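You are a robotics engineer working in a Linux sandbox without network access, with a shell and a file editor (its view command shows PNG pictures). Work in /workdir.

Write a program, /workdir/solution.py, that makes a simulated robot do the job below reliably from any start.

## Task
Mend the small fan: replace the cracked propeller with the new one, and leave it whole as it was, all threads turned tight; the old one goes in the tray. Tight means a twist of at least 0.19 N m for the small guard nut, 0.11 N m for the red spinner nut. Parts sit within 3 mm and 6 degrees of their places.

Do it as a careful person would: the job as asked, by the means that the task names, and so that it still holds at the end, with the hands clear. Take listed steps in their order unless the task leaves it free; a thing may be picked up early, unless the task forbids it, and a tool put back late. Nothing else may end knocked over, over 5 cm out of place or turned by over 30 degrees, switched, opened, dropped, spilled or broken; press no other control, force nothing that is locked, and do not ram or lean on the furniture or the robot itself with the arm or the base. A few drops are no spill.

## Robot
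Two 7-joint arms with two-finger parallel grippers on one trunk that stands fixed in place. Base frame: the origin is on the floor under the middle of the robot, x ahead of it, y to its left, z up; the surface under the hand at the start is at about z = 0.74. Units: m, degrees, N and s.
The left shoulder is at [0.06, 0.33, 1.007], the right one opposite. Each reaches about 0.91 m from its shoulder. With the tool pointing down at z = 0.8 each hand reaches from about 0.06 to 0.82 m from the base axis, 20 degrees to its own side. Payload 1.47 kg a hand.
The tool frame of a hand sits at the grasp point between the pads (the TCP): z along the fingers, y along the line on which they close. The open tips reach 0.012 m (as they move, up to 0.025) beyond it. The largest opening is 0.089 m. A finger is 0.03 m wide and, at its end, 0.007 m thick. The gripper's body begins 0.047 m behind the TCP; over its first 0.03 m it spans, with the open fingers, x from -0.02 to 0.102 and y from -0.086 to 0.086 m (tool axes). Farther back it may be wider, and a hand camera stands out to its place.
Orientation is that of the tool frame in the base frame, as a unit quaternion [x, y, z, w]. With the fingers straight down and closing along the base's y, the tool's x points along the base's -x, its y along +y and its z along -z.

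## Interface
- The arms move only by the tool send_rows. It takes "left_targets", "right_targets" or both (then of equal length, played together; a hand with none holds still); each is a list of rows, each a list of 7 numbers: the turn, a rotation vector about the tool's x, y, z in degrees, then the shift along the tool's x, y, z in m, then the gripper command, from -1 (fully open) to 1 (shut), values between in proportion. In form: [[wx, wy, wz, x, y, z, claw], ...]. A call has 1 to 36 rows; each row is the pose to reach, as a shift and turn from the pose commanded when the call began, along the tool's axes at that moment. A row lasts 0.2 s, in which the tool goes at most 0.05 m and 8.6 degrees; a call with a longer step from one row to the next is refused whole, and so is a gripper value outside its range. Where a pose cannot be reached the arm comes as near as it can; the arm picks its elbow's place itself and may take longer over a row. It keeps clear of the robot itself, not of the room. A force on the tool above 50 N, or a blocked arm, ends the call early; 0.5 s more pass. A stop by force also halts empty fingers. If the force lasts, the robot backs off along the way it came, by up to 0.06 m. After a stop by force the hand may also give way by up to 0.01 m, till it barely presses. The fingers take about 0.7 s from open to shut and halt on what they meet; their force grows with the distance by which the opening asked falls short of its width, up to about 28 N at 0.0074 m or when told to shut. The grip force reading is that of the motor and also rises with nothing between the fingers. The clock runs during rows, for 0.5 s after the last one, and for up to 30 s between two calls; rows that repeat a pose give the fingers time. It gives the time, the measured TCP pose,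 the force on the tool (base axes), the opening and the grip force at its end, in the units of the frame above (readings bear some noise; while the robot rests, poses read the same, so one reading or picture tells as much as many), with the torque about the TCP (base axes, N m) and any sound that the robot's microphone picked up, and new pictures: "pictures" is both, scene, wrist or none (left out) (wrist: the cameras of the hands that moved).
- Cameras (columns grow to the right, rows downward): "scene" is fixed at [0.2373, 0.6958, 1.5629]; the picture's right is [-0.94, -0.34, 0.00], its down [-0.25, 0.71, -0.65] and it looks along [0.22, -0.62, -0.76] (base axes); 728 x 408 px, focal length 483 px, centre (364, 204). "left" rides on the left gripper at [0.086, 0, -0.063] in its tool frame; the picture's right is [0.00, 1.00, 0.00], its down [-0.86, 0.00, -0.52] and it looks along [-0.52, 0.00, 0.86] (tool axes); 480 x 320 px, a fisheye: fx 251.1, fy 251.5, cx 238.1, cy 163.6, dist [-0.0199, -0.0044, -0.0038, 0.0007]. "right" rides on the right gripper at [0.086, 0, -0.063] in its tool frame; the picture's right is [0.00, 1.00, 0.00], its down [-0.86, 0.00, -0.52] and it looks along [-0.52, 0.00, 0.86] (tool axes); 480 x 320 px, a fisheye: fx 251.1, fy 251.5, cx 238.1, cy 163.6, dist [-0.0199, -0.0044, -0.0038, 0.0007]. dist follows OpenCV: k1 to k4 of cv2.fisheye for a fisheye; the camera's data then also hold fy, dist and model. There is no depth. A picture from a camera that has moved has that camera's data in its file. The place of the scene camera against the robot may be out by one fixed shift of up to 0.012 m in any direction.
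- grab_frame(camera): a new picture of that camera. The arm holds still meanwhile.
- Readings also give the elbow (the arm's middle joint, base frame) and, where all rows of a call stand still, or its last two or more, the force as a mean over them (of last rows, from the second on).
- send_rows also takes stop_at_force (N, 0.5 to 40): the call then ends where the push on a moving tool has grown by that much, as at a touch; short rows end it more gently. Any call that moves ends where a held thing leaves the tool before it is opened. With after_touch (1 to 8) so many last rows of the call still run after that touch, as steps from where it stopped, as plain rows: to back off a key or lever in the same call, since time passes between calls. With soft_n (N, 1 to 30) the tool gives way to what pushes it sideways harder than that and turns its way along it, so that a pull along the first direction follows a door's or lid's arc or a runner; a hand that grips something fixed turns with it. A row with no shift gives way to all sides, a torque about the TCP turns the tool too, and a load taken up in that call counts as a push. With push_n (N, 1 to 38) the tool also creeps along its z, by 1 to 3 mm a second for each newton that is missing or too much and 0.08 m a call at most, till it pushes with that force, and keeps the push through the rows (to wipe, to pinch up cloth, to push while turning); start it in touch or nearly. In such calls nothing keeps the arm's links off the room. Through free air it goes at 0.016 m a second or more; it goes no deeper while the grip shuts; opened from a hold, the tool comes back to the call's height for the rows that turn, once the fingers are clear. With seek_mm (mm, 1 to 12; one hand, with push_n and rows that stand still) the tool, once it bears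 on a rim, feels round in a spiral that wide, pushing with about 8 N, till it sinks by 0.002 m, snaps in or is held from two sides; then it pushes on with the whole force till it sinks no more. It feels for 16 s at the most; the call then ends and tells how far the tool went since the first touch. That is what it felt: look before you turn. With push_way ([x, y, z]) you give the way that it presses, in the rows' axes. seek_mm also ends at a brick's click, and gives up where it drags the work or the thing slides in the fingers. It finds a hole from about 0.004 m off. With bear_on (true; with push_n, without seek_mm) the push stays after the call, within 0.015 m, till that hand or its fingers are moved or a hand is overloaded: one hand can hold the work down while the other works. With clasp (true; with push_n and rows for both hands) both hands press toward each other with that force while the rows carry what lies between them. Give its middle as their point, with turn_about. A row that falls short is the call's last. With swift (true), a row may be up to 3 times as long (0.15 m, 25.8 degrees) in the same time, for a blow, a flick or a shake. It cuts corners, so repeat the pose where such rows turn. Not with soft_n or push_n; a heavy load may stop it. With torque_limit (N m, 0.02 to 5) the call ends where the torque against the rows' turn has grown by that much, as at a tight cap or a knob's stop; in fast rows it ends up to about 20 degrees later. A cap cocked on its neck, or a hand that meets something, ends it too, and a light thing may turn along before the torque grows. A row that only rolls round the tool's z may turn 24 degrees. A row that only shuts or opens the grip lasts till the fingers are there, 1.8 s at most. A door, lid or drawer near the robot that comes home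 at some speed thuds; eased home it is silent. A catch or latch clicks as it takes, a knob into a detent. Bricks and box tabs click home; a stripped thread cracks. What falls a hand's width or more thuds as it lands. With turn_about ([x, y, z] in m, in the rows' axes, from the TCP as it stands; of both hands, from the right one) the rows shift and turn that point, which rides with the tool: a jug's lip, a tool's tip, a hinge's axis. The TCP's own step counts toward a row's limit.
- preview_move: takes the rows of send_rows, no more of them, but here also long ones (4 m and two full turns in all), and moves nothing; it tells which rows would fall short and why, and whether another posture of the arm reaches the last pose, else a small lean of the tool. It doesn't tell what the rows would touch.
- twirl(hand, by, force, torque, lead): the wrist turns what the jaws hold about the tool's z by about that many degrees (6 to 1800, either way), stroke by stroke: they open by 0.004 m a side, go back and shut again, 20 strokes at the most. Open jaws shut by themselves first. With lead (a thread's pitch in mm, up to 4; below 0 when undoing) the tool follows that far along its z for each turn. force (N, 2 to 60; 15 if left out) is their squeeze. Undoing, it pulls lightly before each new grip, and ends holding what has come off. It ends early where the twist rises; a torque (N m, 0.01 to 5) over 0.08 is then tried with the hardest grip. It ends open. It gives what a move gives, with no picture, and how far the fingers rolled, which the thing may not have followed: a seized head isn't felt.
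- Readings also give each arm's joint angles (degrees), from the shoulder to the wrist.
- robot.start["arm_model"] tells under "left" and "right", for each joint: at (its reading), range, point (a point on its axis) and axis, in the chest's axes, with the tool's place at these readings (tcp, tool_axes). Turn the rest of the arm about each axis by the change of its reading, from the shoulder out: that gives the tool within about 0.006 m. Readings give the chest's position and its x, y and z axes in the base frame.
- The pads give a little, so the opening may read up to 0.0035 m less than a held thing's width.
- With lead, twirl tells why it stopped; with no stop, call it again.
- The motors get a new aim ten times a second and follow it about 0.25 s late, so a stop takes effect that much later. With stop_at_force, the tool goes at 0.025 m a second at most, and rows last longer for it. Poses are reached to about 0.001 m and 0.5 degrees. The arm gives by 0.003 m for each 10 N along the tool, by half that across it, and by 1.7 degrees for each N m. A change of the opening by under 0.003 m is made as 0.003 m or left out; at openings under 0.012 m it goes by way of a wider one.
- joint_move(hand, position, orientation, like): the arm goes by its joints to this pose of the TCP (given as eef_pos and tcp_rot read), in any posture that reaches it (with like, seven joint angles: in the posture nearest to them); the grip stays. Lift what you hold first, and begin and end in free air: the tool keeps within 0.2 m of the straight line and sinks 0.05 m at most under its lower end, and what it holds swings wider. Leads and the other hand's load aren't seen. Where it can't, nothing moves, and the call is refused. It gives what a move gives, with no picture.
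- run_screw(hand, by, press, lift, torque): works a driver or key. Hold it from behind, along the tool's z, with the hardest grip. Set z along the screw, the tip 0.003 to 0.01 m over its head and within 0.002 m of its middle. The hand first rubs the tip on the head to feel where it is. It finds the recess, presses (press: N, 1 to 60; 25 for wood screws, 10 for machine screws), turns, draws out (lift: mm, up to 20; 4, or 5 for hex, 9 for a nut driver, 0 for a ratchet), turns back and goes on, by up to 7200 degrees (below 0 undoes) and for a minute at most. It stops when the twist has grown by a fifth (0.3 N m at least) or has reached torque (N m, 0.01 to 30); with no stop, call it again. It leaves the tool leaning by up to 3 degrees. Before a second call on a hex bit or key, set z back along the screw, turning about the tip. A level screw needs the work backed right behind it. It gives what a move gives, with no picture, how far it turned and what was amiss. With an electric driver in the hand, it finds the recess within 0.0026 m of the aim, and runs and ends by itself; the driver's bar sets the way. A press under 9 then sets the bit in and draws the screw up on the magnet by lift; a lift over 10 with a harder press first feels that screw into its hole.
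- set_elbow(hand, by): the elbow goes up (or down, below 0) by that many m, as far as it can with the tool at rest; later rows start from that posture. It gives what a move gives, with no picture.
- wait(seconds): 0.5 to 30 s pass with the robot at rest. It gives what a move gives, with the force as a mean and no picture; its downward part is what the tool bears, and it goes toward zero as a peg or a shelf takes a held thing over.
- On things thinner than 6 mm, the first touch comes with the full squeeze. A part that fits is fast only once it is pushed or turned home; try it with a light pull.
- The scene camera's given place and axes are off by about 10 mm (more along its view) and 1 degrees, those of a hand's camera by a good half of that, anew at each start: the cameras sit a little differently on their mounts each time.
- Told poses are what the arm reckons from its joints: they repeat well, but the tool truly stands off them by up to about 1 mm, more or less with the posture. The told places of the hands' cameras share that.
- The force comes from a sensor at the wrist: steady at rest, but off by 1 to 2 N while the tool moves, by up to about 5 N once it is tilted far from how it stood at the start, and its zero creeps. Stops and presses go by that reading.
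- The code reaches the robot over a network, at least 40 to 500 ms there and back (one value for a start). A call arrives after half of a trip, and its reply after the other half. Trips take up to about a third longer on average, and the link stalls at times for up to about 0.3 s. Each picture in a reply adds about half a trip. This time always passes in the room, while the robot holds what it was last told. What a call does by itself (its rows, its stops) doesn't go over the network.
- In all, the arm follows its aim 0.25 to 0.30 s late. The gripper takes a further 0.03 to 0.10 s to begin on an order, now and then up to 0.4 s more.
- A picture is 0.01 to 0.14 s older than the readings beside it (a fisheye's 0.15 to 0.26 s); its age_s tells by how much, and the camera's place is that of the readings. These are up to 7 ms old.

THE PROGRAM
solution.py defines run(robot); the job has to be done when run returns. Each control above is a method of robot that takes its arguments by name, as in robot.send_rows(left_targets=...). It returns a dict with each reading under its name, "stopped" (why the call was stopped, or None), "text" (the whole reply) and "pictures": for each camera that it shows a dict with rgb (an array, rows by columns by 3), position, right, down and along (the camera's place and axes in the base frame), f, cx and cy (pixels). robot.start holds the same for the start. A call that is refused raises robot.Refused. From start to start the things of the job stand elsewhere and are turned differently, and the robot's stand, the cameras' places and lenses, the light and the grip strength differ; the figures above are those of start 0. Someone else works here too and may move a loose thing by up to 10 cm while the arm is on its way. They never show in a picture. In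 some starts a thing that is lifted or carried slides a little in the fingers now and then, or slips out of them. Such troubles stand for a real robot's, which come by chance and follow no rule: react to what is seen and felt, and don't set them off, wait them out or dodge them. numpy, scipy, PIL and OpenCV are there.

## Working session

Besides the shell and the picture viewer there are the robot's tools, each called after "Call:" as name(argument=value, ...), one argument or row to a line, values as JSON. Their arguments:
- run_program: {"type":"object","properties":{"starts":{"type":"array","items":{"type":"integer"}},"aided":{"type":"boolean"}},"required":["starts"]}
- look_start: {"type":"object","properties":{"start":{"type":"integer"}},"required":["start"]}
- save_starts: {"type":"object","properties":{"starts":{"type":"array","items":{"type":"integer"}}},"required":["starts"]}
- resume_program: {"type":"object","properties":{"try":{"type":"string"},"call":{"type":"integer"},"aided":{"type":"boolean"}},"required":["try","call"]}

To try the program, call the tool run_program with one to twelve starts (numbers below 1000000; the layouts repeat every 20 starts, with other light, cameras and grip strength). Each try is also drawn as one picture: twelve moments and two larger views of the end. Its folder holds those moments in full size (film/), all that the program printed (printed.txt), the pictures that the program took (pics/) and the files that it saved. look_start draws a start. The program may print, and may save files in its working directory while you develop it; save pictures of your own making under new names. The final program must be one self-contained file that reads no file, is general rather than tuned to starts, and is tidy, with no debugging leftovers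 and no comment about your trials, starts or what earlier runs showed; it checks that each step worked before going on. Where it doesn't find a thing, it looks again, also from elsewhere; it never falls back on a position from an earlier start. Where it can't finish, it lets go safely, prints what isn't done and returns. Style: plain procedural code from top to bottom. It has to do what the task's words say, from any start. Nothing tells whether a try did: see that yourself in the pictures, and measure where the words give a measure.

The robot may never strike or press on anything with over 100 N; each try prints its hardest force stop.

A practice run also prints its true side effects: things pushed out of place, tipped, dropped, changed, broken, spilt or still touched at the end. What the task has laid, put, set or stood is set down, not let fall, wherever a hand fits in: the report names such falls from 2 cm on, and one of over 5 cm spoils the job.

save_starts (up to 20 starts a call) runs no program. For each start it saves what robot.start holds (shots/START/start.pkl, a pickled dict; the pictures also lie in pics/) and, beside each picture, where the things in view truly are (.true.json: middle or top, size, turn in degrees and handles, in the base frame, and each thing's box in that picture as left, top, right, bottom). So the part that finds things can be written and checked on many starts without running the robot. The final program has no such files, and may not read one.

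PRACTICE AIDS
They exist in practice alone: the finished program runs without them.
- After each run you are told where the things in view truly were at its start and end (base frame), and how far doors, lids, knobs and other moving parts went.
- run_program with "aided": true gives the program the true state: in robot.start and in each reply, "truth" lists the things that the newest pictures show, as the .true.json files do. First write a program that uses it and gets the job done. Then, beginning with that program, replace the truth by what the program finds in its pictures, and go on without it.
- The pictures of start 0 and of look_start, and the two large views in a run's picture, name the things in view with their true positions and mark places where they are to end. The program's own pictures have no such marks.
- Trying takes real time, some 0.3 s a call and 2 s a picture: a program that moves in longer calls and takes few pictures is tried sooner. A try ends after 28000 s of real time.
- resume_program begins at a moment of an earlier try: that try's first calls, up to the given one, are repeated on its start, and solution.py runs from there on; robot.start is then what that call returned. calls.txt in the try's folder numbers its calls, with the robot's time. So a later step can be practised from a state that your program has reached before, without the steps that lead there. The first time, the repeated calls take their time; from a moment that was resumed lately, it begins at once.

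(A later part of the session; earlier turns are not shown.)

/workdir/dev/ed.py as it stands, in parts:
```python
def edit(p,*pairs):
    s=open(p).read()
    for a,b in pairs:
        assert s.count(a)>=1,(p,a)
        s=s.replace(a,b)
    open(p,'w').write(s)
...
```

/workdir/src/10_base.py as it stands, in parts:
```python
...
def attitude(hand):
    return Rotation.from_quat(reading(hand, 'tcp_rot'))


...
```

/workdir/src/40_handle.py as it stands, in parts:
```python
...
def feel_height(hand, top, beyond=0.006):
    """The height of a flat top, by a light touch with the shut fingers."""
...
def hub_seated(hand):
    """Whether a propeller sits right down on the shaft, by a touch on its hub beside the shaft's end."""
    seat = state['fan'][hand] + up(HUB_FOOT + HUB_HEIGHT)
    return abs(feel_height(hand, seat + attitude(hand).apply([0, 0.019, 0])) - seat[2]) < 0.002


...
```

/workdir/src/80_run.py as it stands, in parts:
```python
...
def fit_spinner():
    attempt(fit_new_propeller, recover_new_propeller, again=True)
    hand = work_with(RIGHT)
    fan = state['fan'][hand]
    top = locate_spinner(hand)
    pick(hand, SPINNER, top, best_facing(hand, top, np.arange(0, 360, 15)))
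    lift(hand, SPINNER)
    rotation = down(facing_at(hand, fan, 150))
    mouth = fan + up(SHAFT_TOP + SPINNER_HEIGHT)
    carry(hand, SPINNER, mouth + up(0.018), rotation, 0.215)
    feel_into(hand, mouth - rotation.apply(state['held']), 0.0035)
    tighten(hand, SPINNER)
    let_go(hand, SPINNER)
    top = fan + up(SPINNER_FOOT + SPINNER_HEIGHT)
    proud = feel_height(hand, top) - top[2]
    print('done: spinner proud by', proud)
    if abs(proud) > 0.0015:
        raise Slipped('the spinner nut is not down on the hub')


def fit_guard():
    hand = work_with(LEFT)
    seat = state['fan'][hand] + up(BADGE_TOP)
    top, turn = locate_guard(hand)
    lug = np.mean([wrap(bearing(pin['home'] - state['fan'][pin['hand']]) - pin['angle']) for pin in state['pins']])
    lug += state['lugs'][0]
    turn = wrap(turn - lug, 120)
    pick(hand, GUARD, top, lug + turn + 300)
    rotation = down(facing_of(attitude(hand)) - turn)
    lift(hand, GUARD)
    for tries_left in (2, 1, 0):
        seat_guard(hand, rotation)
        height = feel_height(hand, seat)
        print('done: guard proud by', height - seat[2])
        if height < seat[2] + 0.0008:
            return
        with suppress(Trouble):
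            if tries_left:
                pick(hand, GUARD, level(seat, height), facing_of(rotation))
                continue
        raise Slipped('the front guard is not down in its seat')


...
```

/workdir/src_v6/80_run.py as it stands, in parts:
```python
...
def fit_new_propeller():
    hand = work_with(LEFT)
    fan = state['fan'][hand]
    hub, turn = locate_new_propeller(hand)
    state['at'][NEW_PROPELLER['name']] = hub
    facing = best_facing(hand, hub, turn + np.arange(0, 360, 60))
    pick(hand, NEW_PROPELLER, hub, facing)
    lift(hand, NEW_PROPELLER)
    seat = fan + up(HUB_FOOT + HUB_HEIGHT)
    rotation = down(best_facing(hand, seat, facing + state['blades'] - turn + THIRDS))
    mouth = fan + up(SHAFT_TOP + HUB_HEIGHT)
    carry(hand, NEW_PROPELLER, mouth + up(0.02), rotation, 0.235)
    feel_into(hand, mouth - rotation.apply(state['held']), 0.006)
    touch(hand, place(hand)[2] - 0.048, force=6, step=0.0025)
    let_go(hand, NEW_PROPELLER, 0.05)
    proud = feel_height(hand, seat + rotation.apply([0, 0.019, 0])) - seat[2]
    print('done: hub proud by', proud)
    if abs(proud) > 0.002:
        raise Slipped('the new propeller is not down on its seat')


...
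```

```bash
cd /workdir && cat > /tmp/e2.py <<'EOF'
import sys; sys.path.insert(0,'dev')
from ed import *
edit('src/40_handle.py',
("""    return abs(feel_height(hand, seat + attitude(hand).apply([0, 0.019, 0])) - seat[2]) < 0.002
""","""    return -0.0045 < feel_height(hand, seat + attitude(hand).apply([0, 0.019, 0]), 0.008) - seat[2] < 0.002
"""))
edit('src/80_run.py',
("height < seat[2] + 0.0008","height < seat[2] + 0.0013"),
("abs(proud) > 0.0015","abs(proud) > 0.002"))
EOF
python /tmp/e2.py && dev/build.sh dev; grep -n "hub_seated" -B1 -A3 src/40_handle.py; sed -n '/^#1[0-9][0-9] /p' runs/040_start211/log.txt | grep -n "turn_small" | sed -n 20,60p | cut -c1-200
```

```text
1837 solution.py
148-
149:def hub_seated(hand):
150-    """Whether a propeller sits right down on the shaft, by a touch on its hub beside the shaft's end."""
151-    seat = state['fan'][hand] + up(HUB_FOOT + HUB_HEIGHT)
152-    return -0.0045 < feel_height(hand, seat + attitude(hand).apply([0, 0.019, 0]), 0.008) - seat[2] < 0.002
27:#126 t218.6 R park_pins/recover_pin/turn_small/lay/move  p [0.4243, -0.3937, 0.8702] fac -10.2 tilt 0.3 F [0.5, 0.5, 0.2] Tz 0.0 w 0.0149 J 11 -11 -21 4 
28:#127 t221.7 R park_pins/recover_pin/turn_small/lay/travel/move  p [0.4169, -0.3917, 0.8688] fac -100.1 tilt 0.2 F [0.6, 0.0, -0.2] Tz 0.01 w 0.0149 J 0 -12 -10 92 
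29:#128 t223.2 R park_pins/recover_pin/turn_small/lay/move  p [0.4172, -0.3921, 0.8044] fac -99.5 tilt 0.2 F [0.4, 0.1, -0.2] Tz -0.01 w 0.0149 J 0 -2 -10 90 
30:#129 t226.9 R park_pins/recover_pin/turn_small/lay/touch/shift  p [0.4181, -0.3927, 0.7659] fac -99.5 tilt 0.2 F [0.2, 0.4, -0.1] Tz 0.0 w 0.0149 J 0 5 -10 88 ['stopped in row 16 (right hand): TOUC
31:#130 t227.9 R park_pins/recover_pin/turn_small/lay/let_go/set_fingers  p [0.4181, -0.3927, 0.7659] fac -99.5 tilt 0.2 F [0.4, 0.4, -0.2] Tz 0.0 w 0.0284 J 0 5 -10 88 
32:#131 t229.6 R park_pins/recover_pin/turn_small/lay/let_go/shift  p [0.4179, -0.3926, 0.8265] fac -99.5 tilt 0.4 F [0.3, 0.3, 0.0] Tz -0.01 w 0.0284 J 0 -6 -10 91 
33:#132 t234.7 R park_pins/recover_pin/turn_small/lie_of/view_from/travel/move  p [0.4096, -0.4407, 0.9886] fac 27.8 tilt 0.3 F [0.7, 0.4, -0.3] Tz 0.01 w 0.0284 J 18 -24 -31 -33 
34:#133 t236.8 R park_pins/recover_pin/turn_small/lie_of/view_from/travel/move  p [0.4057, -0.4605, 0.9888] fac 80.0 tilt 0.2 F [0.4, 0.1, -0.3] Tz 0.0 w 0.0284 J 28 -28 -41 -83 
35:#134 t238.6 R park_pins/recover_pin/turn_small/lie_of/view_from/travel/move  p [0.4049, -0.4594, 0.8466] fac 80.4 tilt 0.1 F [0.2, 0.1, -0.1] Tz 0.01 w 0.0284 J 34 -13 -55 -88 
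36:#135 pic p036 right park_pins/recover_pin/turn_small/lie_of/view_from/look
37:#136 t239.7 R park_pins/recover_pin/turn_small/grip_small/set_fingers  p [0.405, -0.4594, 0.8468] fac 80.5 tilt 0.1 F [0.2, 0.2, -0.1] Tz 0.01 w 0.0284 J 34 -13 -55 -88 
38:#137 t240.7 R park_pins/recover_pin/turn_small/grip_small/move  p [0.4136, -0.4092, 0.8695] fac 80.5 tilt 0.2 F [0.3, 0.5, -0.1] Tz -0.01 w 0.0284 J 34 -17 -47 -79 
39:#138 t243.2 R park_pins/recover_pin/turn_small/grip_small/move  p [0.4132, -0.4102, 0.8697] fac 80.0 tilt 65.3 F [0.5, 0.2, 0.2] Tz 0.06 w 0.0284 J 67 -47 -106 -122 
40:#139 t244.5 R park_pins/recover_pin/turn_small/grip_small/move  p [0.4138, -0.4088, 0.7982] fac 80.6 tilt 65.1 F [0.6, 0.7, 0.3] Tz 0.06 w 0.0284 J 76 -53 -118 -126 
41:#140 t247.4 R park_pins/recover_pin/turn_small/grip_small/lower/shift  p [0.4139, -0.4097, 0.7689] fac 80.5 tilt 65.0 F [0.7, 0.5, 0.7] Tz 0.08 w 0.0284 J 79 -57 -122 -127 
42:#141 t249.1 R park_pins/recover_pin/turn_small/grip_small/lower/shift  p [0.4132, -0.4087, 0.7641] fac 80.6 tilt 65.1 F [0.5, 0.5, 0.2] Tz 0.06 w 0.0215 J 79 -57 -122 -127 ['stopped in row 6 (right
43:#142 t250.0 R park_pins/recover_pin/turn_small/grip_small/shift  p [0.4134, -0.4088, 0.7652] fac 80.5 tilt 65.2 F [0.4, 0.5, 0.1] Tz 0.03 w 0.0264 J 79 -57 -122 -127 
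44:#143 t251.0 R park_pins/recover_pin/turn_small/grip_small/set_fingers  p [0.4134, -0.4088, 0.7652] fac 80.5 tilt 65.2 F [0.5, 0.4, 0.2] Tz 0.05 w 0.0 J 79 -57 -122 -127 
45:#144 t252.1 R park_pins/recover_pin/turn_small/grip_small/let_go/set_fingers  p [0.4134, -0.4088, 0.7652] fac 80.6 tilt 65.2 F [0.5, 0.5, 0.2] Tz 0.05 w 0.0208 J 79 -57 -122 -127 
46:#145 t254.2 R park_pins/recover_pin/turn_small/grip_small/let_go/shift  p [0.413, -0.4078, 0.8458] fac 80.5 tilt 65.0 F [0.6, 0.4, 0.0] Tz 0.04 w 0.0208 J 70 -49 -110 -123 
47:#146 t257.5 R park_pins/recover_pin/turn_small/lie_of/view_from/travel/move  p [0.4055, -0.4615, 0.9891] fac 80.3 tilt 0.2 F [0.1, 0.0, -0.3] Tz 0.0 w 0.0208 J 25 -26 -39 -85 
48:#147 t259.4 R park_pins/recover_pin/turn_small/lie_of/view_from/travel/move  p [0.4055, -0.4597, 0.8463] fac 80.3 tilt 0.0 F [0.2, 0.3, -0.1] Tz 0.01 w 0.0208 J 28 -11 -49 -90 
49:#148 pic p037 right park_pins/recover_pin/turn_small/lie_of/view_from/look
92:#191 t344.4 R park_pins/recover_pin/turn_small/lay/move  p [0.4476, -0.3284, 1.0019] fac 0.2 tilt 0.4 F [0.3, -0.2, -0.3] Tz -0.02 w 0.0257 J 1 -17 0 0 
93:#192 t347.9 R park_pins/recover_pin/turn_small/lay/travel/move  p [0.4007, -0.4076, 1.0011] fac -102.8 tilt 0.1 F [0.1, 0.1, -0.2] Tz -0.02 w 0.0257 J -19 -24 5 87 
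94:#193 t350.1 R park_pins/recover_pin/turn_small/lay/move  p [0.4002, -0.4079, 0.8052] fac -102.8 tilt 0.0 F [0.4, -0.1, -0.2] Tz -0.02 w 0.0257 J -19 -4 6 89 
95:#194 t353.8 R park_pins/recover_pin/turn_small/lay/touch/shift  p [0.4008, -0.4079, 0.7666] fac -102.8 tilt 0.1 F [0.1, 0.0, -0.1] Tz 0.0 w 0.0257 J -19 2 6 90 ['stopped in row 15 (right hand): TOU
96:#195 t354.8 R park_pins/recover_pin/turn_small/lay/let_go/set_fingers  p [0.4008, -0.4079, 0.7666] fac -102.8 tilt 0.0 F [0.1, 0.0, 0.0] Tz 0.0 w 0.0393 J -19 2 6 90 
97:#196 t356.5 R park_pins/recover_pin/turn_small/lay/let_go/shift  p [0.4002, -0.4078, 0.8264] fac -102.8 tilt 0.1 F [0.1, -0.1, -0.4] Tz -0.02 w 0.0393 J -19 -8 6 88 
98:#197 t358.6 R park_pins/recover_pin/turn_small/lie_of/view_from/travel/move  p [0.4186, -0.339, 0.9901] fac -102.7 tilt 0.2 F [0.1, 0.2, -0.5] Tz -0.02 w 0.0393 J -15 -23 12 96 
99:#198 t360.4 R park_pins/recover_pin/turn_small/lie_of/view_from/travel/move  p [0.4154, -0.339, 0.8456] fac -102.7 tilt 0.2 F [0.3, -0.3, -0.3] Tz -0.01 w 0.0393 J -15 -10 14 97 
100:#199 pic p052 right park_pins/recover_pin/turn_small/lie_of/view_from/look
```

Call:
run_program(
  starts=[213,214,215,216,217,218,219,220,221,222,223,224],
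  aided=true,
)

```text
start 213: the program ran to its end; ended at 1075 s after 443 calls; force stops 0; side effects: none; picture: runs/041_start213/film.png
truly, at the start (base frame, m): new propeller middle [0.473, 0.413, 0.757], turned 91.0 degrees; small front guard middle [0.515, -0.02, 0.9], turned -90.0 degrees; small rear guard middle [0.515, -0.02, 0.855], turned -90.0 degrees; red spinner nut middle [0.505, -0.02, 0.9], turned -90.0 degrees; black guard pin middle [0.632, -0.02, 0.876], turned -90.0 degrees; black guard pin middle [0.441, 0.09, 0.876], turned -90.0 degrees; black guard pin middle [0.441, -0.13, 0.876], turned -90.0 degrees; cracked propeller middle [0.505, -0.03, 0.874], turned -90.0 degrees; guard scrap top [0.668, -0.301, 0.744], turned -94.0 degrees
truly, at the end (base frame, m): new propeller middle [0.513, -0.015, 0.874], turned 30.0 degrees; small front guard middle [0.515, -0.02, 0.9], turned -90.0 degrees; small rear guard middle [0.515, -0.02, 0.855], turned -90.0 degrees; red spinner nut middle [0.505, -0.02, 0.9], turned 121.0 degrees; black guard pin middle [0.632, -0.02, 0.875], turned -88.0 degrees; black guard pin middle [0.442, 0.09, 0.877], turned -92.0 degrees; black guard pin middle [0.442, -0.13, 0.875], turned -88.0 degrees; cracked propeller middle [0.656, -0.289, 0.761], turned 145.0 degrees; guard scrap top [0.668, -0.301, 0.744], turned -94.0 degrees; yellow cross screwdriver middle [0.569, 0.675, 0.848], turned 83.0 degrees; rubber cord bush middle [0.435, 0.67, 0.755], turned -90.0 degrees; red fibre washer middle [0.36, 0.73, 0.751], turned -90.0 degrees; grey pivot cap middle [0.435, 0.74, 0.747], turned -90.0 degrees
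The fan is mended.

start 214: the program ran to its end; ended at 1292 s after 568 calls; force stops 2, the hardest at 154 N; side effects: none; picture: runs/041_start214/film.png
truly, at the start (base frame, m): new propeller middle [0.447, 0.148, 0.757], turned 83.0 degrees; small front guard middle [0.465, -0.12, 0.9], turned -90.0 degrees; small rear guard middle [0.465, -0.12, 0.855], turned -90.0 degrees; small guard nut middle [0.455, -0.12, 0.842], turned -90.0 degrees; red spinner nut middle [0.455, -0.12, 0.9], turned -90.0 degrees; black guard pin middle [0.582, -0.12, 0.876], turned -90.0 degrees; black guard pin middle [0.391, -0.01, 0.876], turned -90.0 degrees; black guard pin middle [0.391, -0.23, 0.876], turned -90.0 degrees; cracked propeller middle [0.455, -0.13, 0.874], turned -90.0 degrees; guard scrap top [0.475, -0.499, 0.744], turned -72.0 degrees
truly, at the end (base frame, m): new propeller middle [0.464, -0.115, 0.874], turned 29.0 degrees; small front guard middle [0.465, -0.12, 0.9], turned -90.0 degrees; small rear guard middle [0.465, -0.12, 0.855], turned -90.0 degrees; red spinner nut middle [0.455, -0.12, 0.9], turned -92.0 degrees; black guard pin middle [0.582, -0.12, 0.875], turned -77.0 degrees; black guard pin middle [0.392, -0.23, 0.876], turned -89.0 degrees; cracked propeller middle [0.462, -0.494, 0.761], turned 134.0 degrees; guard scrap top [0.475, -0.499, 0.744], turned -72.0 degrees; yellow cross screwdriver middle [0.519, 0.575, 0.848], turned 83.0 degrees; red fibre washer middle [0.31, 0.63, 0.751], turned -90.0 degrees; grey pivot cap middle [0.385, 0.64, 0.747], turned -90.0 degrees; tray middle [0.475, -0.499, 0.755], turned -72.0 degrees; toothed tilt ring middle [0.32, 0.715, 0.744], turned -90.0 degrees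; pointer dial middle [0.465, 0.64, 0.751], turned -60.0 degrees; black capacitor middle [0.395, 0.725, 0.755], turned -96.0 degrees; orange terminal block middle [0.465, 0.725, 0.752], turned -85.0 degrees
the held thing slipped out; trying again
the spinner nut is not where it was seen; trying again
stopped in row 7 (right hand): the force on the tool passed its limit at 154 N (the readings are from after the stop); the commanded pose is now the measured one; trying again
stopped in row 5 (right hand): the force on the tool passed its limit at 52 N (the readings are from after the stop); the commanded pose is now the measured one; trying again
The fan is mended.

start 215: the program ran to its end; ended at 1152 s after 449 calls; force stops 0; side effects: none; picture: runs/041_start215/film.png
truly, at the start (base frame, m): new propeller middle [0.687, 0.223, 0.757], turned -95.0 degrees; small front guard middle [0.615, 0.03, 0.9], turned -90.0 degrees; small rear guard middle [0.615, 0.03, 0.855], turned -90.0 degrees; small guard nut middle [0.605, 0.03, 0.842], turned -90.0 degrees; red spinner nut middle [0.605, 0.03, 0.9], turned -90.0 degrees; black guard pin middle [0.732, 0.03, 0.876], turned -90.0 degrees; black guard pin middle [0.541, 0.14, 0.876], turned -90.0 degrees; black guard pin middle [0.542, -0.08, 0.876], turned -90.0 degrees; cracked propeller middle [0.605, 0.02, 0.874], turned -90.0 degrees; guard scrap top [0.574, -0.282, 0.744], turned -105.0 degrees
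truly, at the end (base frame, m): new propeller middle [0.604, 0.02, 0.874], turned -94.0 degrees; small front guard middle [0.615, 0.031, 0.9], turned -90.0 degrees; small rear guard middle [0.615, 0.03, 0.855], turned -90.0 degrees; red spinner nut middle [0.605, 0.03, 0.9], turned -59.0 degrees; black guard pin middle [0.732, 0.03, 0.876], turned -88.0 degrees; black guard pin middle [0.541, 0.14, 0.876], turned -90.0 degrees; black guard pin middle [0.542, -0.08, 0.876], turned -88.0 degrees; cracked propeller middle [0.57, -0.262, 0.761], turned 140.0 degrees; guard scrap top [0.576, -0.282, 0.744], turned -105.0 degrees; rubber cord bush middle [0.535, 0.72, 0.755], turned -90.0 degrees
The fan is mended.

start 216: the program ran to its end; ended at 1245 s after 511 calls; force stops 0; side effects: none; picture: runs/041_start216/film.png
truly, at the start (base frame, m): new propeller middle [0.481, 0.244, 0.757], turned -68.0 degrees; small front guard middle [0.515, 0.03, 0.9], turned -90.0 degrees; small rear guard middle [0.515, 0.03, 0.855], turned -90.0 degrees; small guard nut middle [0.505, 0.03, 0.842], turned -90.0 degrees; red spinner nut middle [0.505, 0.03, 0.9], turned -90.0 degrees; black guard pin middle [0.632, 0.03, 0.876], turned -90.0 degrees; black guard pin middle [0.441, 0.14, 0.876], turned -90.0 degrees; black guard pin middle [0.442, -0.08, 0.876], turned -90.0 degrees; cracked propeller middle [0.505, 0.02, 0.874], turned -90.0 degrees; guard scrap top [0.568, -0.268, 0.744], turned -74.0 degrees
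truly, at the end (base frame, m): new propeller middle [0.504, 0.021, 0.874], turned -96.0 degrees; small front guard middle [0.5, 0.021, 0.9], turned 150.0 degrees; small rear guard middle [0.515, 0.03, 0.855], turned -90.0 degrees; red spinner nut middle [0.505, 0.03, 0.9], turned 108.0 degrees; black guard pin middle [0.632, 0.03, 0.875], turned -88.0 degrees; black guard pin middle [0.441, 0.14, 0.875], turned -93.0 degrees; black guard pin middle [0.442, -0.08, 0.876], turned -89.0 degrees; cracked propeller middle [0.555, -0.281, 0.761], turned -109.0 degrees; guard scrap top [0.568, -0.268, 0.744], turned -74.0 degrees; yellow cross screwdriver middle [0.569, 0.725, 0.848], turned 83.0 degrees; rubber cord bush middle [0.435, 0.72, 0.755], turned -90.0 degrees; grey pivot cap middle [0.435, 0.79, 0.747], turned -90.0 degrees
the held thing slipped out; trying again
The fan is mended.

start 217: the program ran to its end; ended at 1125 s after 431 calls; force stops 0; side effects: none; picture: runs/041_start217/film.png
truly, at the start (base frame, m): new propeller middle [0.47, 0.329, 0.757], turned 151.0 degrees; small front guard middle [0.515, 0.03, 0.9], turned -90.0 degrees; small rear guard middle [0.515, 0.03, 0.855], turned -90.0 degrees; small guard nut middle [0.505, 0.03, 0.842], turned -90.0 degrees; red spinner nut middle [0.505, 0.03, 0.9], turned -90.0 degrees; black guard pin middle [0.632, 0.03, 0.876], turned -90.0 degrees; black guard pin middle [0.441, 0.14, 0.876], turned -90.0 degrees; black guard pin middle [0.442, -0.08, 0.876], turned -90.0 degrees; cracked propeller middle [0.505, 0.02, 0.874], turned -90.0 degrees; guard scrap top [0.637, -0.302, 0.744], turned -61.0 degrees
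truly, at the end (base frame, m): new propeller middle [0.496, 0.036, 0.874], turned 148.0 degrees; small front guard middle [0.514, 0.03, 0.9], turned -90.0 degrees; small rear guard middle [0.515, 0.03, 0.855], turned -90.0 degrees; red spinner nut middle [0.505, 0.03, 0.9], turned 101.0 degrees; black guard pin middle [0.632, 0.03, 0.877], turned -88.0 degrees; black guard pin middle [0.442, -0.08, 0.876], turned -88.0 degrees; cracked propeller middle [0.622, -0.3, 0.761], turned 146.0 degrees; guard scrap top [0.637, -0.302, 0.744], turned -61.0 degrees; yellow cross screwdriver middle [0.569, 0.725, 0.848], turned 83.0 degrees; grey pivot cap middle [0.435, 0.79, 0.747], turned -90.0 degrees
The fan is mended.

start 218: the program ran to its end; ended at 1212 s after 541 calls; force stops 0; side effects: none; picture: runs/041_start218/film.png
truly, at the start (base frame, m): new propeller middle [0.452, 0.231, 0.757], turned -76.0 degrees; small front guard middle [0.465, -0.02, 0.9], turned -90.0 degrees; small rear guard middle [0.465, -0.02, 0.855], turned -90.0 degrees; small guard nut middle [0.455, -0.02, 0.842], turned -90.0 degrees; red spinner nut middle [0.455, -0.02, 0.9], turned -90.0 degrees; black guard pin middle [0.582, -0.02, 0.876], turned -90.0 degrees; black guard pin middle [0.391, 0.09, 0.876], turned -90.0 degrees; black guard pin middle [0.392, -0.13, 0.876], turned -90.0 degrees; cracked propeller middle [0.455, -0.03, 0.874], turned -90.0 degrees; guard scrap top [0.591, -0.223, 0.744], turned -88.0 degrees
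truly, at the end (base frame, m): new propeller middle [0.456, -0.029, 0.874], turned -82.0 degrees; small front guard middle [0.465, -0.02, 0.9], turned -90.0 degrees; small rear guard middle [0.465, -0.02, 0.855], turned -90.0 degrees; red spinner nut middle [0.455, -0.02, 0.9], turned -38.0 degrees; black guard pin middle [0.582, -0.02, 0.876], turned -79.0 degrees; black guard pin middle [0.391, 0.09, 0.876], turned -93.0 degrees; black guard pin middle [0.392, -0.13, 0.875], turned -89.0 degrees; cracked propeller middle [0.576, -0.213, 0.761], turned 154.0 degrees; guard scrap top [0.591, -0.223, 0.744], turned -88.0 degrees; yellow cross screwdriver middle [0.519, 0.675, 0.848], turned 83.0 degrees; red fibre washer middle [0.31, 0.73, 0.751], turned -90.0 degrees; pointer dial middle [0.465, 0.74, 0.751], turned -60.0 degrees; toothed tilt ring middle [0.32, 0.815, 0.744], turned -90.0 degrees
the held thing slipped out; trying again
the held thing slipped out; trying again
the fingers did not close on the front guard; trying again
The fan is mended.

start 219: the program ran to its end; ended at 1342 s after 559 calls; force stops 0; side effects: none; picture: runs/041_start219/film.png
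truly, at the start (base frame, m): new propeller middle [0.415, 0.291, 0.757], turned -84.0 degrees; small front guard middle [0.515, -0.02, 0.9], turned -90.0 degrees; small rear guard middle [0.515, -0.02, 0.855], turned -90.0 degrees; small guard nut middle [0.505, -0.02, 0.842], turned -90.0 degrees; red spinner nut middle [0.505, -0.02, 0.9], turned -90.0 degrees; black guard pin middle [0.632, -0.02, 0.876], turned -90.0 degrees; black guard pin middle [0.441, 0.09, 0.876], turned -90.0 degrees; black guard pin middle [0.442, -0.13, 0.876], turned -90.0 degrees; cracked propeller middle [0.505, -0.03, 0.874], turned -90.0 degrees; guard scrap top [0.527, -0.332, 0.744], turned -92.0 degrees
truly, at the end (base frame, m): new propeller middle [0.504, -0.03, 0.874], turned -94.0 degrees; small front guard middle [0.515, -0.02, 0.9], turned -90.0 degrees; small rear guard middle [0.515, -0.02, 0.855], turned -90.0 degrees; red spinner nut middle [0.505, -0.02, 0.9], turned -65.0 degrees; black guard pin middle [0.632, -0.02, 0.875], turned -89.0 degrees; black guard pin middle [0.441, 0.09, 0.875], turned -121.0 degrees; black guard pin middle [0.442, -0.13, 0.876], turned -90.0 degrees; cracked propeller middle [0.526, -0.334, 0.761], turned -174.0 degrees; guard scrap top [0.527, -0.332, 0.744], turned -92.0 degrees; yellow cross screwdriver middle [0.569, 0.675, 0.848], turned 83.0 degrees; rubber cord bush middle [0.435, 0.67, 0.755], turned -90.0 degrees; red fibre washer middle [0.36, 0.73, 0.751], turned -90.0 degrees; grey pivot cap middle [0.435, 0.74, 0.747], turned -90.0 degrees
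the held thing slipped out; trying again
the held thing slipped out; trying again
The fan is mended.

start 220: the program ran to its end; ended at 1107 s after 446 calls; force stops 0; side effects: none; picture: runs/041_start220/film.png
truly, at the start (base frame, m): new propeller middle [0.4, 0.25, 0.757], turned -138.0 degrees; small front guard middle [0.465, -0.07, 0.9], turned -90.0 degrees; small rear guard middle [0.465, -0.07, 0.855], turned -90.0 degrees; small guard nut middle [0.455, -0.07, 0.842], turned -90.0 degrees; red spinner nut middle [0.455, -0.07, 0.9], turned -90.0 degrees; black guard pin middle [0.582, -0.07, 0.876], turned -90.0 degrees; black guard pin middle [0.391, 0.04, 0.876], turned -90.0 degrees; black guard pin middle [0.391, -0.18, 0.876], turned -90.0 degrees; cracked propeller middle [0.455, -0.08, 0.874], turned -90.0 degrees; guard scrap top [0.458, -0.363, 0.744], turned -109.0 degrees; tray middle [0.458, -0.363, 0.755], turned -109.0 degrees
truly, at the end (base frame, m): new propeller middle [0.447, -0.064, 0.874], turned 147.0 degrees; small front guard middle [0.464, -0.07, 0.9], turned -90.0 degrees; small rear guard middle [0.465, -0.07, 0.855], turned -90.0 degrees; small guard nut middle [0.455, -0.07, 0.842], turned -88.0 degrees; red spinner nut middle [0.455, -0.07, 0.9], turned -108.0 degrees; black guard pin middle [0.582, -0.07, 0.875], turned -89.0 degrees; black guard pin middle [0.392, -0.18, 0.875], turned -90.0 degrees; cracked propeller middle [0.46, -0.365, 0.761], turned 166.0 degrees; guard scrap top [0.458, -0.363, 0.744], turned -109.0 degrees; yellow cross screwdriver middle [0.519, 0.625, 0.848], turned 83.0 degrees; rubber cord bush middle [0.385, 0.62, 0.755], turned -90.0 degrees; red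 fibre washer middle [0.31, 0.68, 0.751], turned -90.0 degrees; grey pivot cap middle [0.385, 0.69, 0.747], turned -90.0 degrees; pointer dial middle [0.465, 0.69, 0.751], turned -60.0 degrees; tray middle [0.458, -0.363, 0.755], turned -109.0 degrees; toothed tilt ring middle [0.32, 0.765, 0.744], turned -90.0 degrees
The fan is mended.

start 221: the program ran to its end; ended at 1194 s after 469 calls; force stops 0; side effects: none; picture: runs/041_start221/film.png
truly, at the start (base frame, m): new propeller middle [0.54, 0.278, 0.757], turned -117.0 degrees; small front guard middle [0.515, 0.03, 0.9], turned -90.0 degrees; small rear guard middle [0.515, 0.03, 0.855], turned -90.0 degrees; red spinner nut middle [0.505, 0.03, 0.9], turned -90.0 degrees; black guard pin middle [0.632, 0.03, 0.876], turned -90.0 degrees; black guard pin middle [0.441, 0.14, 0.876], turned -90.0 degrees; black guard pin middle [0.442, -0.08, 0.876], turned -90.0 degrees; cracked propeller middle [0.505, 0.02, 0.874], turned -90.0 degrees; guard scrap top [0.673, -0.242, 0.744], turned -95.0 degrees
truly, at the end (base frame, m): new propeller middle [0.504, 0.02, 0.874], turned -96.0 degrees; small front guard middle [0.515, 0.03, 0.9], turned -90.0 degrees; small rear guard middle [0.515, 0.03, 0.855], turned -90.0 degrees; red spinner nut middle [0.505, 0.03, 0.9], turned -70.0 degrees; black guard pin middle [0.632, 0.03, 0.875], turned -89.0 degrees; black guard pin middle [0.441, 0.14, 0.876], turned -91.0 degrees; black guard pin middle [0.442, -0.08, 0.875], turned -89.0 degrees; cracked propeller middle [0.66, -0.256, 0.761], turned -154.0 degrees; guard scrap top [0.673, -0.242, 0.744], turned -95.0 degrees; yellow cross screwdriver middle [0.569, 0.725,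 0.848], turned 83.0 degrees; red fibre washer middle [0.36, 0.78, 0.751], turned -90.0 degrees
The fan is mended.

start 222: the program ran to its end; ended at 1170 s after 447 calls; force stops 0; side effects: none; picture: runs/041_start222/film.png
truly, at the start (base frame, m): new propeller middle [0.535, 0.351, 0.757], turned -134.0 degrees; small front guard middle [0.565, 0.08, 0.9], turned -90.0 degrees; small rear guard middle [0.565, 0.08, 0.855], turned -90.0 degrees; small guard nut middle [0.555, 0.08, 0.842], turned -90.0 degrees; red spinner nut middle [0.555, 0.08, 0.9], turned -90.0 degrees; black guard pin middle [0.682, 0.08, 0.876], turned -90.0 degrees; black guard pin middle [0.491, 0.19, 0.876], turned -90.0 degrees; black guard pin middle [0.492, -0.03, 0.876], turned -90.0 degrees; cracked propeller middle [0.555, 0.07, 0.874], turned -90.0 degrees; guard scrap top [0.639, -0.139, 0.744], turned -97.0 degrees
truly, at the end (base frame, m): new propeller middle [0.546, 0.085, 0.874], turned 152.0 degrees; small front guard middle [0.565, 0.08, 0.9], turned -90.0 degrees; small rear guard middle [0.565, 0.08, 0.855], turned -90.0 degrees; red spinner nut middle [0.555, 0.08, 0.9], turned 22.0 degrees; black guard pin middle [0.682, 0.08, 0.875], turned -95.0 degrees; black guard pin middle [0.491, 0.19, 0.875], turned -90.0 degrees; black guard pin middle [0.492, -0.03, 0.875], turned -89.0 degrees; cracked propeller middle [0.638, -0.145, 0.761], turned 178.0 degrees; guard scrap top [0.639, -0.139, 0.744], turned -97.0 degrees; rubber cord bush middle [0.485, 0.77, 0.755], turned -90.0 degrees
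The fan is mended.

start 223: the program ran to its end; ended at 1061 s after 436 calls; force stops 0; side effects: none; picture: runs/041_start223/film.png
truly, at the start (base frame, m): new propeller middle [0.42, 0.304, 0.757], turned -153.0 degrees; small front guard middle [0.465, 0.03, 0.9], turned -90.0 degrees; small rear guard middle [0.465, 0.03, 0.855], turned -90.0 degrees; small guard nut middle [0.455, 0.03, 0.842], turned -90.0 degrees; red spinner nut middle [0.455, 0.03, 0.9], turned -90.0 degrees; black guard pin middle [0.582, 0.03, 0.876], turned -90.0 degrees; black guard pin middle [0.391, 0.14, 0.876], turned -90.0 degrees; black guard pin middle [0.392, -0.08, 0.876], turned -90.0 degrees; cracked propeller middle [0.455, 0.02, 0.874], turned -90.0 degrees; guard scrap top [0.615, -0.283, 0.744], turned -88.0 degrees
truly, at the end (base frame, m): new propeller middle [0.46, 0.039, 0.874], turned 60.0 degrees; small front guard middle [0.464, 0.03, 0.9], turned -90.0 degrees; small rear guard middle [0.465, 0.03, 0.855], turned -90.0 degrees; small guard nut middle [0.455, 0.03, 0.842], turned -90.0 degrees; red spinner nut middle [0.455, 0.03, 0.9], turned 7.0 degrees; black guard pin middle [0.582, 0.03, 0.875], turned -87.0 degrees; black guard pin middle [0.391, 0.14, 0.875], turned -92.0 degrees; black guard pin middle [0.392, -0.08, 0.875], turned -90.0 degrees; cracked propeller middle [0.599, -0.273, 0.761], turned 155.0 degrees; guard scrap top [0.615, -0.283, 0.744], turned -88.0 degrees; yellow cross screwdriver middle [0.519, 0.725, 0.848], turned 83.0 degrees; rubber cord bush middle [0.385, 0.72, 0.755], turned -90.0 degrees; red fibre washer middle [0.31, 0.78, 0.751], turned -90.0 degrees; grey pivot cap middle [0.385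, 0.79, 0.747], turned -90.0 degrees
The fan is mended.

start 224: the program ran to its end; ended at 1057 s after 442 calls; force stops 0; side effects: none; picture: runs/041_start224/film.png
truly, at the start (base frame, m): new propeller middle [0.576, 0.21, 0.757], turned -21.0 degrees; small front guard middle [0.565, -0.07, 0.9], turned -90.0 degrees; small rear guard middle [0.565, -0.07, 0.855], turned -90.0 degrees; small guard nut middle [0.555, -0.07, 0.842], turned -90.0 degrees; red spinner nut middle [0.555, -0.07, 0.9], turned -90.0 degrees; black guard pin middle [0.682, -0.07, 0.876], turned -90.0 degrees; black guard pin middle [0.491, 0.04, 0.876], turned -90.0 degrees; black guard pin middle [0.492, -0.18, 0.876], turned -90.0 degrees; cracked propeller middle [0.555, -0.08, 0.874], turned -90.0 degrees; guard scrap top [0.722, -0.399, 0.744], turned -96.0 degrees
truly, at the end (base frame, m): new propeller middle [0.555, -0.08, 0.874], turned -89.0 degrees; small front guard middle [0.564, -0.07, 0.9], turned -90.0 degrees; small rear guard middle [0.565, -0.07, 0.855], turned -90.0 degrees; red spinner nut middle [0.555, -0.07, 0.9], turned 115.0 degrees; black guard pin middle [0.682, -0.07, 0.875], turned -89.0 degrees; black guard pin middle [0.492, 0.04, 0.876], turned -91.0 degrees; black guard pin middle [0.492, -0.18, 0.876], turned -90.0 degrees; cracked propeller middle [0.708, -0.386, 0.761], turned 138.0 degrees; guard scrap top [0.722, -0.399, 0.744], turned -96.0 degrees; red fibre washer middle [0.41, 0.68, 0.751], turned -90.0 degrees; rubber cord bush middle [0.485, 0.62, 0.755], turned -90.0 degrees; yellow cross screwdriver middle [0.619, 0.625, 0.848], turned 83.0 degrees; grey pivot cap middle [0.485, 0.69, 0.747],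 turned -90.0 degrees
The fan is mended.
```

```bash
cd /workdir && for r in 214 216 218 219; do echo == $r; grep -E "^(LOST|SEARCH)|PRINT" runs/041_start$r/log.txt | grep -v "pin stands\|pin pressed" | cut -c1-170; done; grep -n "154 N" runs/041_start214/log.txt | cut -c1-100
```

```text
== 214
PRINT t=485.8 the held thing slipped out; trying again
PRINT t=662.8 the spinner nut is not where it was seen; trying again
PRINT t=679.8 stopped in row 7 (right hand): the force on the tool passed its limit at 154 N (the readings are from after the stop); the commanded pose is now the measure
PRINT t=700.0 stopped in row 5 (right hand): the force on the tool passed its limit at 52 N (the readings are from after the stop); the commanded pose is now the measured
PRINT t=733.5 done: search spinner nut 1.094099998474121 [0.344, -0.2382, 0.7496]
PRINT t=753.8 done: turning spot 0.13 [0.214, -0.232, 0.008] -92.0216
PRINT t=753.8 done: grab 0.0076 right -30.0 [0.7849, -0.4532, -0.4226]
PRINT t=792.4 done: lie 1355 0.9939 [0.0038, 0.0077] [0.6753, -0.3734, 0.7469]
PRINT t=823.6 done: lie 2272 1.047 [0.0056, 0.0082] [0.67, -0.353, 0.7469]
PRINT t=855.4 done: lie 2796 1.0897 [0.0074, 0.0075] [0.6702, -0.3585, 0.7469]
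PRINT t=1056.2 done: spinner proud by -0.0
PRINT t=1103.0 done: guard proud by -0.0
PRINT t=1286.0 The fan is mended.
== 216
PRINT t=847.5 done: spinner proud by 0.0004
PRINT t=880.0 the held thing slipped out; trying again
PRINT t=917.9 done: search front guard 1.0591000318527222 [0.4159, 0.4976, 0.8035]
PRINT t=944.2 done: grab 0.0117 left 58.9555 [0.0523, 0.0262, -0.9983]
PRINT t=1024.2 done: guard proud by -0.0
PRINT t=1237.6 The fan is mended.
== 218
PRINT t=575.8 the held thing slipped out; trying again
PRINT t=617.9 done: search new propeller 1.323099970817566 [0.5243, 0.1538, 0.7689]
PRINT t=624.5 done: grab 0.0081 left 80.6673 [0.0, 0.0, -1.0]
PRINT t=644.9 the held thing slipped out; trying again
PRINT t=685.1 done: search new propeller 1.8213000297546387 [0.5225, 0.1546, 0.7689]
PRINT t=691.8 done: grab 0.0082 left 81.6803 [0.0, 0.0, -1.0]
PRINT t=972.9 done: spinner proud by 0.0
PRINT t=1000.4 the fingers did not close on the front guard; trying again
PRINT t=1045.1 done: guard proud by 0.0001
PRINT t=1205.4 The fan is mended.
== 219
PRINT t=146.9 the held thing slipped out; trying again
PRINT t=169.6 done: turning spot 0.1071 [-0.154, -0.488, 0.008] 3.5661
PRINT t=202.6 done: search pin 1.1500999927520752 [0.3211, 0.0352, 0.7474]
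PRINT t=202.6 done: grab 0.0113 right 45.0 [0.0, 0.0, -1.0]
PRINT t=245.8 done: lie 1057 1.5496 [0.0038, 0.0061] [0.3467, -0.509, 0.7471]
PRINT t=266.1 the held thing slipped out; trying again
PRINT t=288.8 done: turning spot 0.0911 [0.134, -0.504, 0.008] 41.4702
PRINT t=318.7 done: search pin 1.0951999425888062 [0.3693, -0.4812, 0.7474]
PRINT t=318.7 done: grab 0.012 right -30.0 [0.0, 0.0, -1.0]
PRINT t=357.3 done: lie 1017 1.5047 [0.0035, 0.0063] [0.6377, -0.5225, 0.7471]
PRINT t=401.0 done: lie 1029 1.3712 [0.0037, 0.0063] [0.6441, -0.5239, 0.7471]
PRINT t=1091.1 done: spinner proud by 0.0001
PRINT t=1142.8 done: guard proud by -0.0
PRINT t=1335.0 The fan is mended.
286:#284 t679.8 R fit_spinner/pick/sight/view_from/travel/move  p [0.3676, -0.2246, 0.8514] fac -121
287:PRINT t=679.8 stopped in row 7 (right hand): the force on the tool passed its limit at 154 N (th
```

```bash
cd /workdir && awk -v a=196 -v b=300 '/^#/{n=substr($1,2)+0} n>=a&&n<=b' runs/041_start214/log.txt | grep -v "tighten_guard\|fit_new_prop\|discard" | sed -e 's/travel\/move/tm/; s/, / /g' | cut -c1-190
```

```text
#260 t640.5 L fit_spinner/work_with/rest/reach/move  p [0.4454 -0.1374 1.0475] fac -29.2 tilt 0.6 F [0.4 0.3 -1.0] Tz 0.01 w 0.0 J 41 28 13 24 
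#261 t643.0 L fit_spinner/work_with/rest/reach joint_move p [0.2996 0.5298 1.089] fac 61.0 tilt 0.3 F [0.4 -0.2 -0.6] Tz 0.01 w 0.0 J -38 -32 0 21 
#262 t645.1 R fit_spinner/locate_spinner/views_round/set_fingers  p [0.2999 -0.53 1.0888] fac -11.0 tilt 0.3 F [-0.8 -0.3 0.5] Tz -0.03 w 0.0888 J -39 -32 0 -28 
#263 t647.2 R fit_spinner/locate_spinner/views_round/reach joint_move p [0.3129 -0.2066 1.0481] fac 25.9 tilt 0.2 F [-0.6 -0.1 0.5] Tz -0.02 w 0.0888 J 25 -39 0 0 
#264 pic p043 right fit_spinner/locate_spinner/views_round/look
#265 t648.6 R fit_spinner/pick/set_fingers  p [0.3133 -0.2071 1.0483] fac 25.8 tilt 0.1 F [-0.2 -0.1 0.3] Tz -0.02 w 0.0419 J 25 -39 0 0 
#266 t652.2 R fit_spinner/pick/reach joint_move p [0.2661 -0.2269 1.0486] fac 179.9 tilt 0.2 F [-0.8 -0.2 0.2] Tz -0.02 w 0.0419 J 44 -51 -11 -141 
#267 t653.3 R fit_spinner/pick/sight/view_from/tm  p [0.2855 -0.2267 0.9882] fac 179.9 tilt 0.5 F [-0.7 0.0 0.1] Tz -0.02 w 0.0419 J 44 -48 -15 -143 
#268 t655.3 R fit_spinner/pick/sight/view_from/tm  p [0.2874 -0.2267 0.8175] fac -180.0 tilt 0.1 F [-0.7 -0.3 0.2] Tz -0.02 w 0.0419 J 42 -30 -22 -142 
#269 pic p044 right fit_spinner/pick/sight/view_from/look
#270 t657.5 R fit_spinner/pick/sight/view_from/tm  p [0.2854 -0.2714 0.9887] fac -180.0 tilt 0.3 F [-0.6 -0.4 0.3] Tz -0.02 w 0.0419 J 41 -54 -19 -147 
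#271 t659.2 R fit_spinner/pick/sight/view_from/tm  p [0.2862 -0.2721 0.8769] fac -180.0 tilt 0.1 F [-0.5 -0.3 0.1] Tz -0.02 w 0.0419 J 38 -48 -26 -147 
#272 pic p045 right fit_spinner/pick/sight/view_from/look
#273 t661.2 R fit_spinner/pick/sight/view_from/tm  p [0.2864 -0.1805 0.988] fac -180.0 tilt 0.3 F [-0.5 -0.2 0.1] Tz -0.02 w 0.0419 J 47 -42 -11 -138 
#274 t662.8 R fit_spinner/pick/sight/view_from/tm  p [0.2851 -0.182 0.877] fac -180.0 tilt 0.2 F [-0.4 0.0 0.0] Tz -0.02 w 0.0419 J 47 -35 -14 -138 
#275 pic p046 right fit_spinner/pick/sight/view_from/look
PRINT t=662.8 the spinner nut is not where it was seen; trying again
#276 t665.6 R put_back/shift  p [0.2864 -0.1818 0.9274] fac -180.0 tilt 0.1 F [-0.9 -0.2 -0.1] Tz -0.03 w 0.0419 J 47 -40 -13 -138 
#277 t666.9 R fit_spinner/locate_spinner/views_round/set_fingers  p [0.2857 -0.182 0.9267] fac -180.0 tilt 0.1 F [-0.6 -0.3 -0.2] Tz -0.02 w 0.0884 J 47 -40 -13 -138 
#278 t668.1 R fit_spinner/locate_spinner/views_round/reach/move  p [0.286 -0.1819 1.0482] fac 180.0 tilt 0.2 F [-0.7 0.2 -0.4] Tz -0.02 w 0.0884 J 48 -42 -10 -138 
#279 t671.7 R fit_spinner/locate_spinner/views_round/reach joint_move p [0.3131 -0.2066 1.049] fac 25.8 tilt 0.0 F [-1.0 -0.3 -0.1] Tz -0.02 w 0.0884 J 25 -39 0 0 
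#280 pic p047 right fit_spinner/locate_spinner/views_round/look
#281 t673.2 R fit_spinner/pick/set_fingers  p [0.3132 -0.2066 1.0489] fac 25.9 tilt 0.0 F [-0.9 -0.2 -0.2] Tz -0.02 w 0.0419 J 25 -39 0 0 
#282 t676.6 R fit_spinner/pick/reach joint_move p [0.3415 -0.2372 1.0486] fac -120.0 tilt 0.1 F [-0.5 -0.3 0.4] Tz -0.02 w 0.0419 J 12 -36 4 135 
#283 t677.7 R fit_spinner/pick/sight/view_from/tm  p [0.3509 -0.2198 0.9892] fac -119.9 tilt 0.1 F [-0.6 -0.4 0.6] Tz -0.02 w 0.0419 J 12 -32 7 136 
#284 t679.8 R fit_spinner/pick/sight/view_from/tm  p [0.3676 -0.2246 0.8514] fac -121.4 tilt 3.6 F [-0.6 -2.1 4.9] Tz -0.08 w 0.0667 J 9 -19 10 137 ['stopped in row 7 (right hand): the force
PRINT t=679.8 stopped in row 7 (right hand): the force on the tool passed its limit at 154 N (the readings are from after the stop); the commanded pose is now the measured one; trying again
#285 t680.9 R put_back/shift  p [0.3743 -0.229 0.8583] fac -121.3 tilt 3.9 F [8.6 -10.2 4.9] Tz -0.05 w 0.0485 J 9 -20 8 135 ['stopped in row 1 (right hand): TOUCH']
#286 t687.5 R fit_spinner/locate_spinner/views_round/set_fingers  p [0.3708 -0.2273 0.8628] fac -121.2 tilt 4.6 F [-15.6 5.2 11.6] Tz -0.15 w 0.0825 J 9 -21 9 136 
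#287 t689.0 R fit_spinner/locate_spinner/views_round/reach/move  p [0.3728 -0.2262 1.0407] fac -121.2 tilt 3.5 F [0.0 0.3 0.8] Tz -0.03 w 0.0888 J 8 -32 8 135 
#288 t692.5 R fit_spinner/locate_spinner/views_round/reach joint_move p [0.3131 -0.2069 1.0485] fac 26.1 tilt 0.1 F [-0.9 -0.4 0.3] Tz -0.02 w 0.0888 J 25 -39 0 0 
#289 pic p048 right fit_spinner/locate_spinner/views_round/look
#290 t693.9 R fit_spinner/pick/set_fingers  p [0.3131 -0.2068 1.0486] fac 26.0 tilt 0.1 F [-0.7 -0.6 0.3] Tz -0.02 w 0.0416 J 25 -39 0 0 
#291 t697.4 R fit_spinner/pick/reach joint_move p [0.3412 -0.2372 1.0488] fac -120.1 tilt 0.3 F [-0.8 -0.5 0.0] Tz -0.03 w 0.0416 J 12 -36 4 135 
#292 t698.5 R fit_spinner/pick/sight/view_from/tm  p [0.351 -0.2206 0.989] fac -119.9 tilt 0.3 F [-0.8 -0.1 0.5] Tz -0.02 w 0.0416 J 12 -32 7 136 
#293 t700.0 R fit_spinner/pick/sight/view_from/tm  p [0.353 -0.2202 0.892] fac -120.1 tilt 0.5 F [-2.8 -2.3 4.7] Tz -0.09 w 0.0419 J 11 -25 9 137 ['stopped in row 5 (right hand): the force o
PRINT t=700.0 stopped in row 5 (right hand): the force on the tool passed its limit at 52 N (the readings are from after the stop); the commanded pose is now the measured one; trying again
#294 t702.6 R put_back/shift  p [0.353 -0.2195 0.9415] fac -120.0 tilt 0.5 F [-0.6 -0.4 0.1] Tz -0.03 w 0.0416 J 11 -30 9 136 
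#295 t703.9 R recover_spinner/search/locate_tray/survey/set_fingers  p [0.3532 -0.2194 0.9418] fac -120.0 tilt 0.5 F [-0.7 -0.5 -0.1] Tz -0.03 w 0.0888 J 11 -30 9 136 
#296 t705.1 R recover_spinner/search/locate_tray/survey/reach/move  p [0.3533 -0.2203 1.0485] fac -120.0 tilt 0.6 F [-0.6 -0.8 -0.1] Tz -0.02 w 0.0888 J 9 -33 8 136 
#297 t708.8 R recover_spinner/search/locate_tray/survey/reach joint_move p [0.5054 -0.42 1.0985] fac 0.0 tilt 0.0 F [-0.7 -0.5 0.6] Tz -0.03 w 0.0888 J -8 -4 -3 -11 
#298 pic p049 right recover_spinner/search/locate_tray/survey/look
#299 t710.0 R recover_spinner/search/views_round/set_fingers  p [0.5053 -0.4196 1.0985] fac 0.0 tilt 0.0 F [-0.5 -0.8 0.6] Tz -0.03 w 0.0888 J -8 -4 -3 -11 
#300 t712.2 R recover_spinner/search/views_round/reach joint_move p [0.4003 -0.2031 1.049] fac 20.5 tilt 0.3 F [-0.7 -0.4 0.7] Tz -0.02 w 0.0888 J 20 -22 0 0 
```

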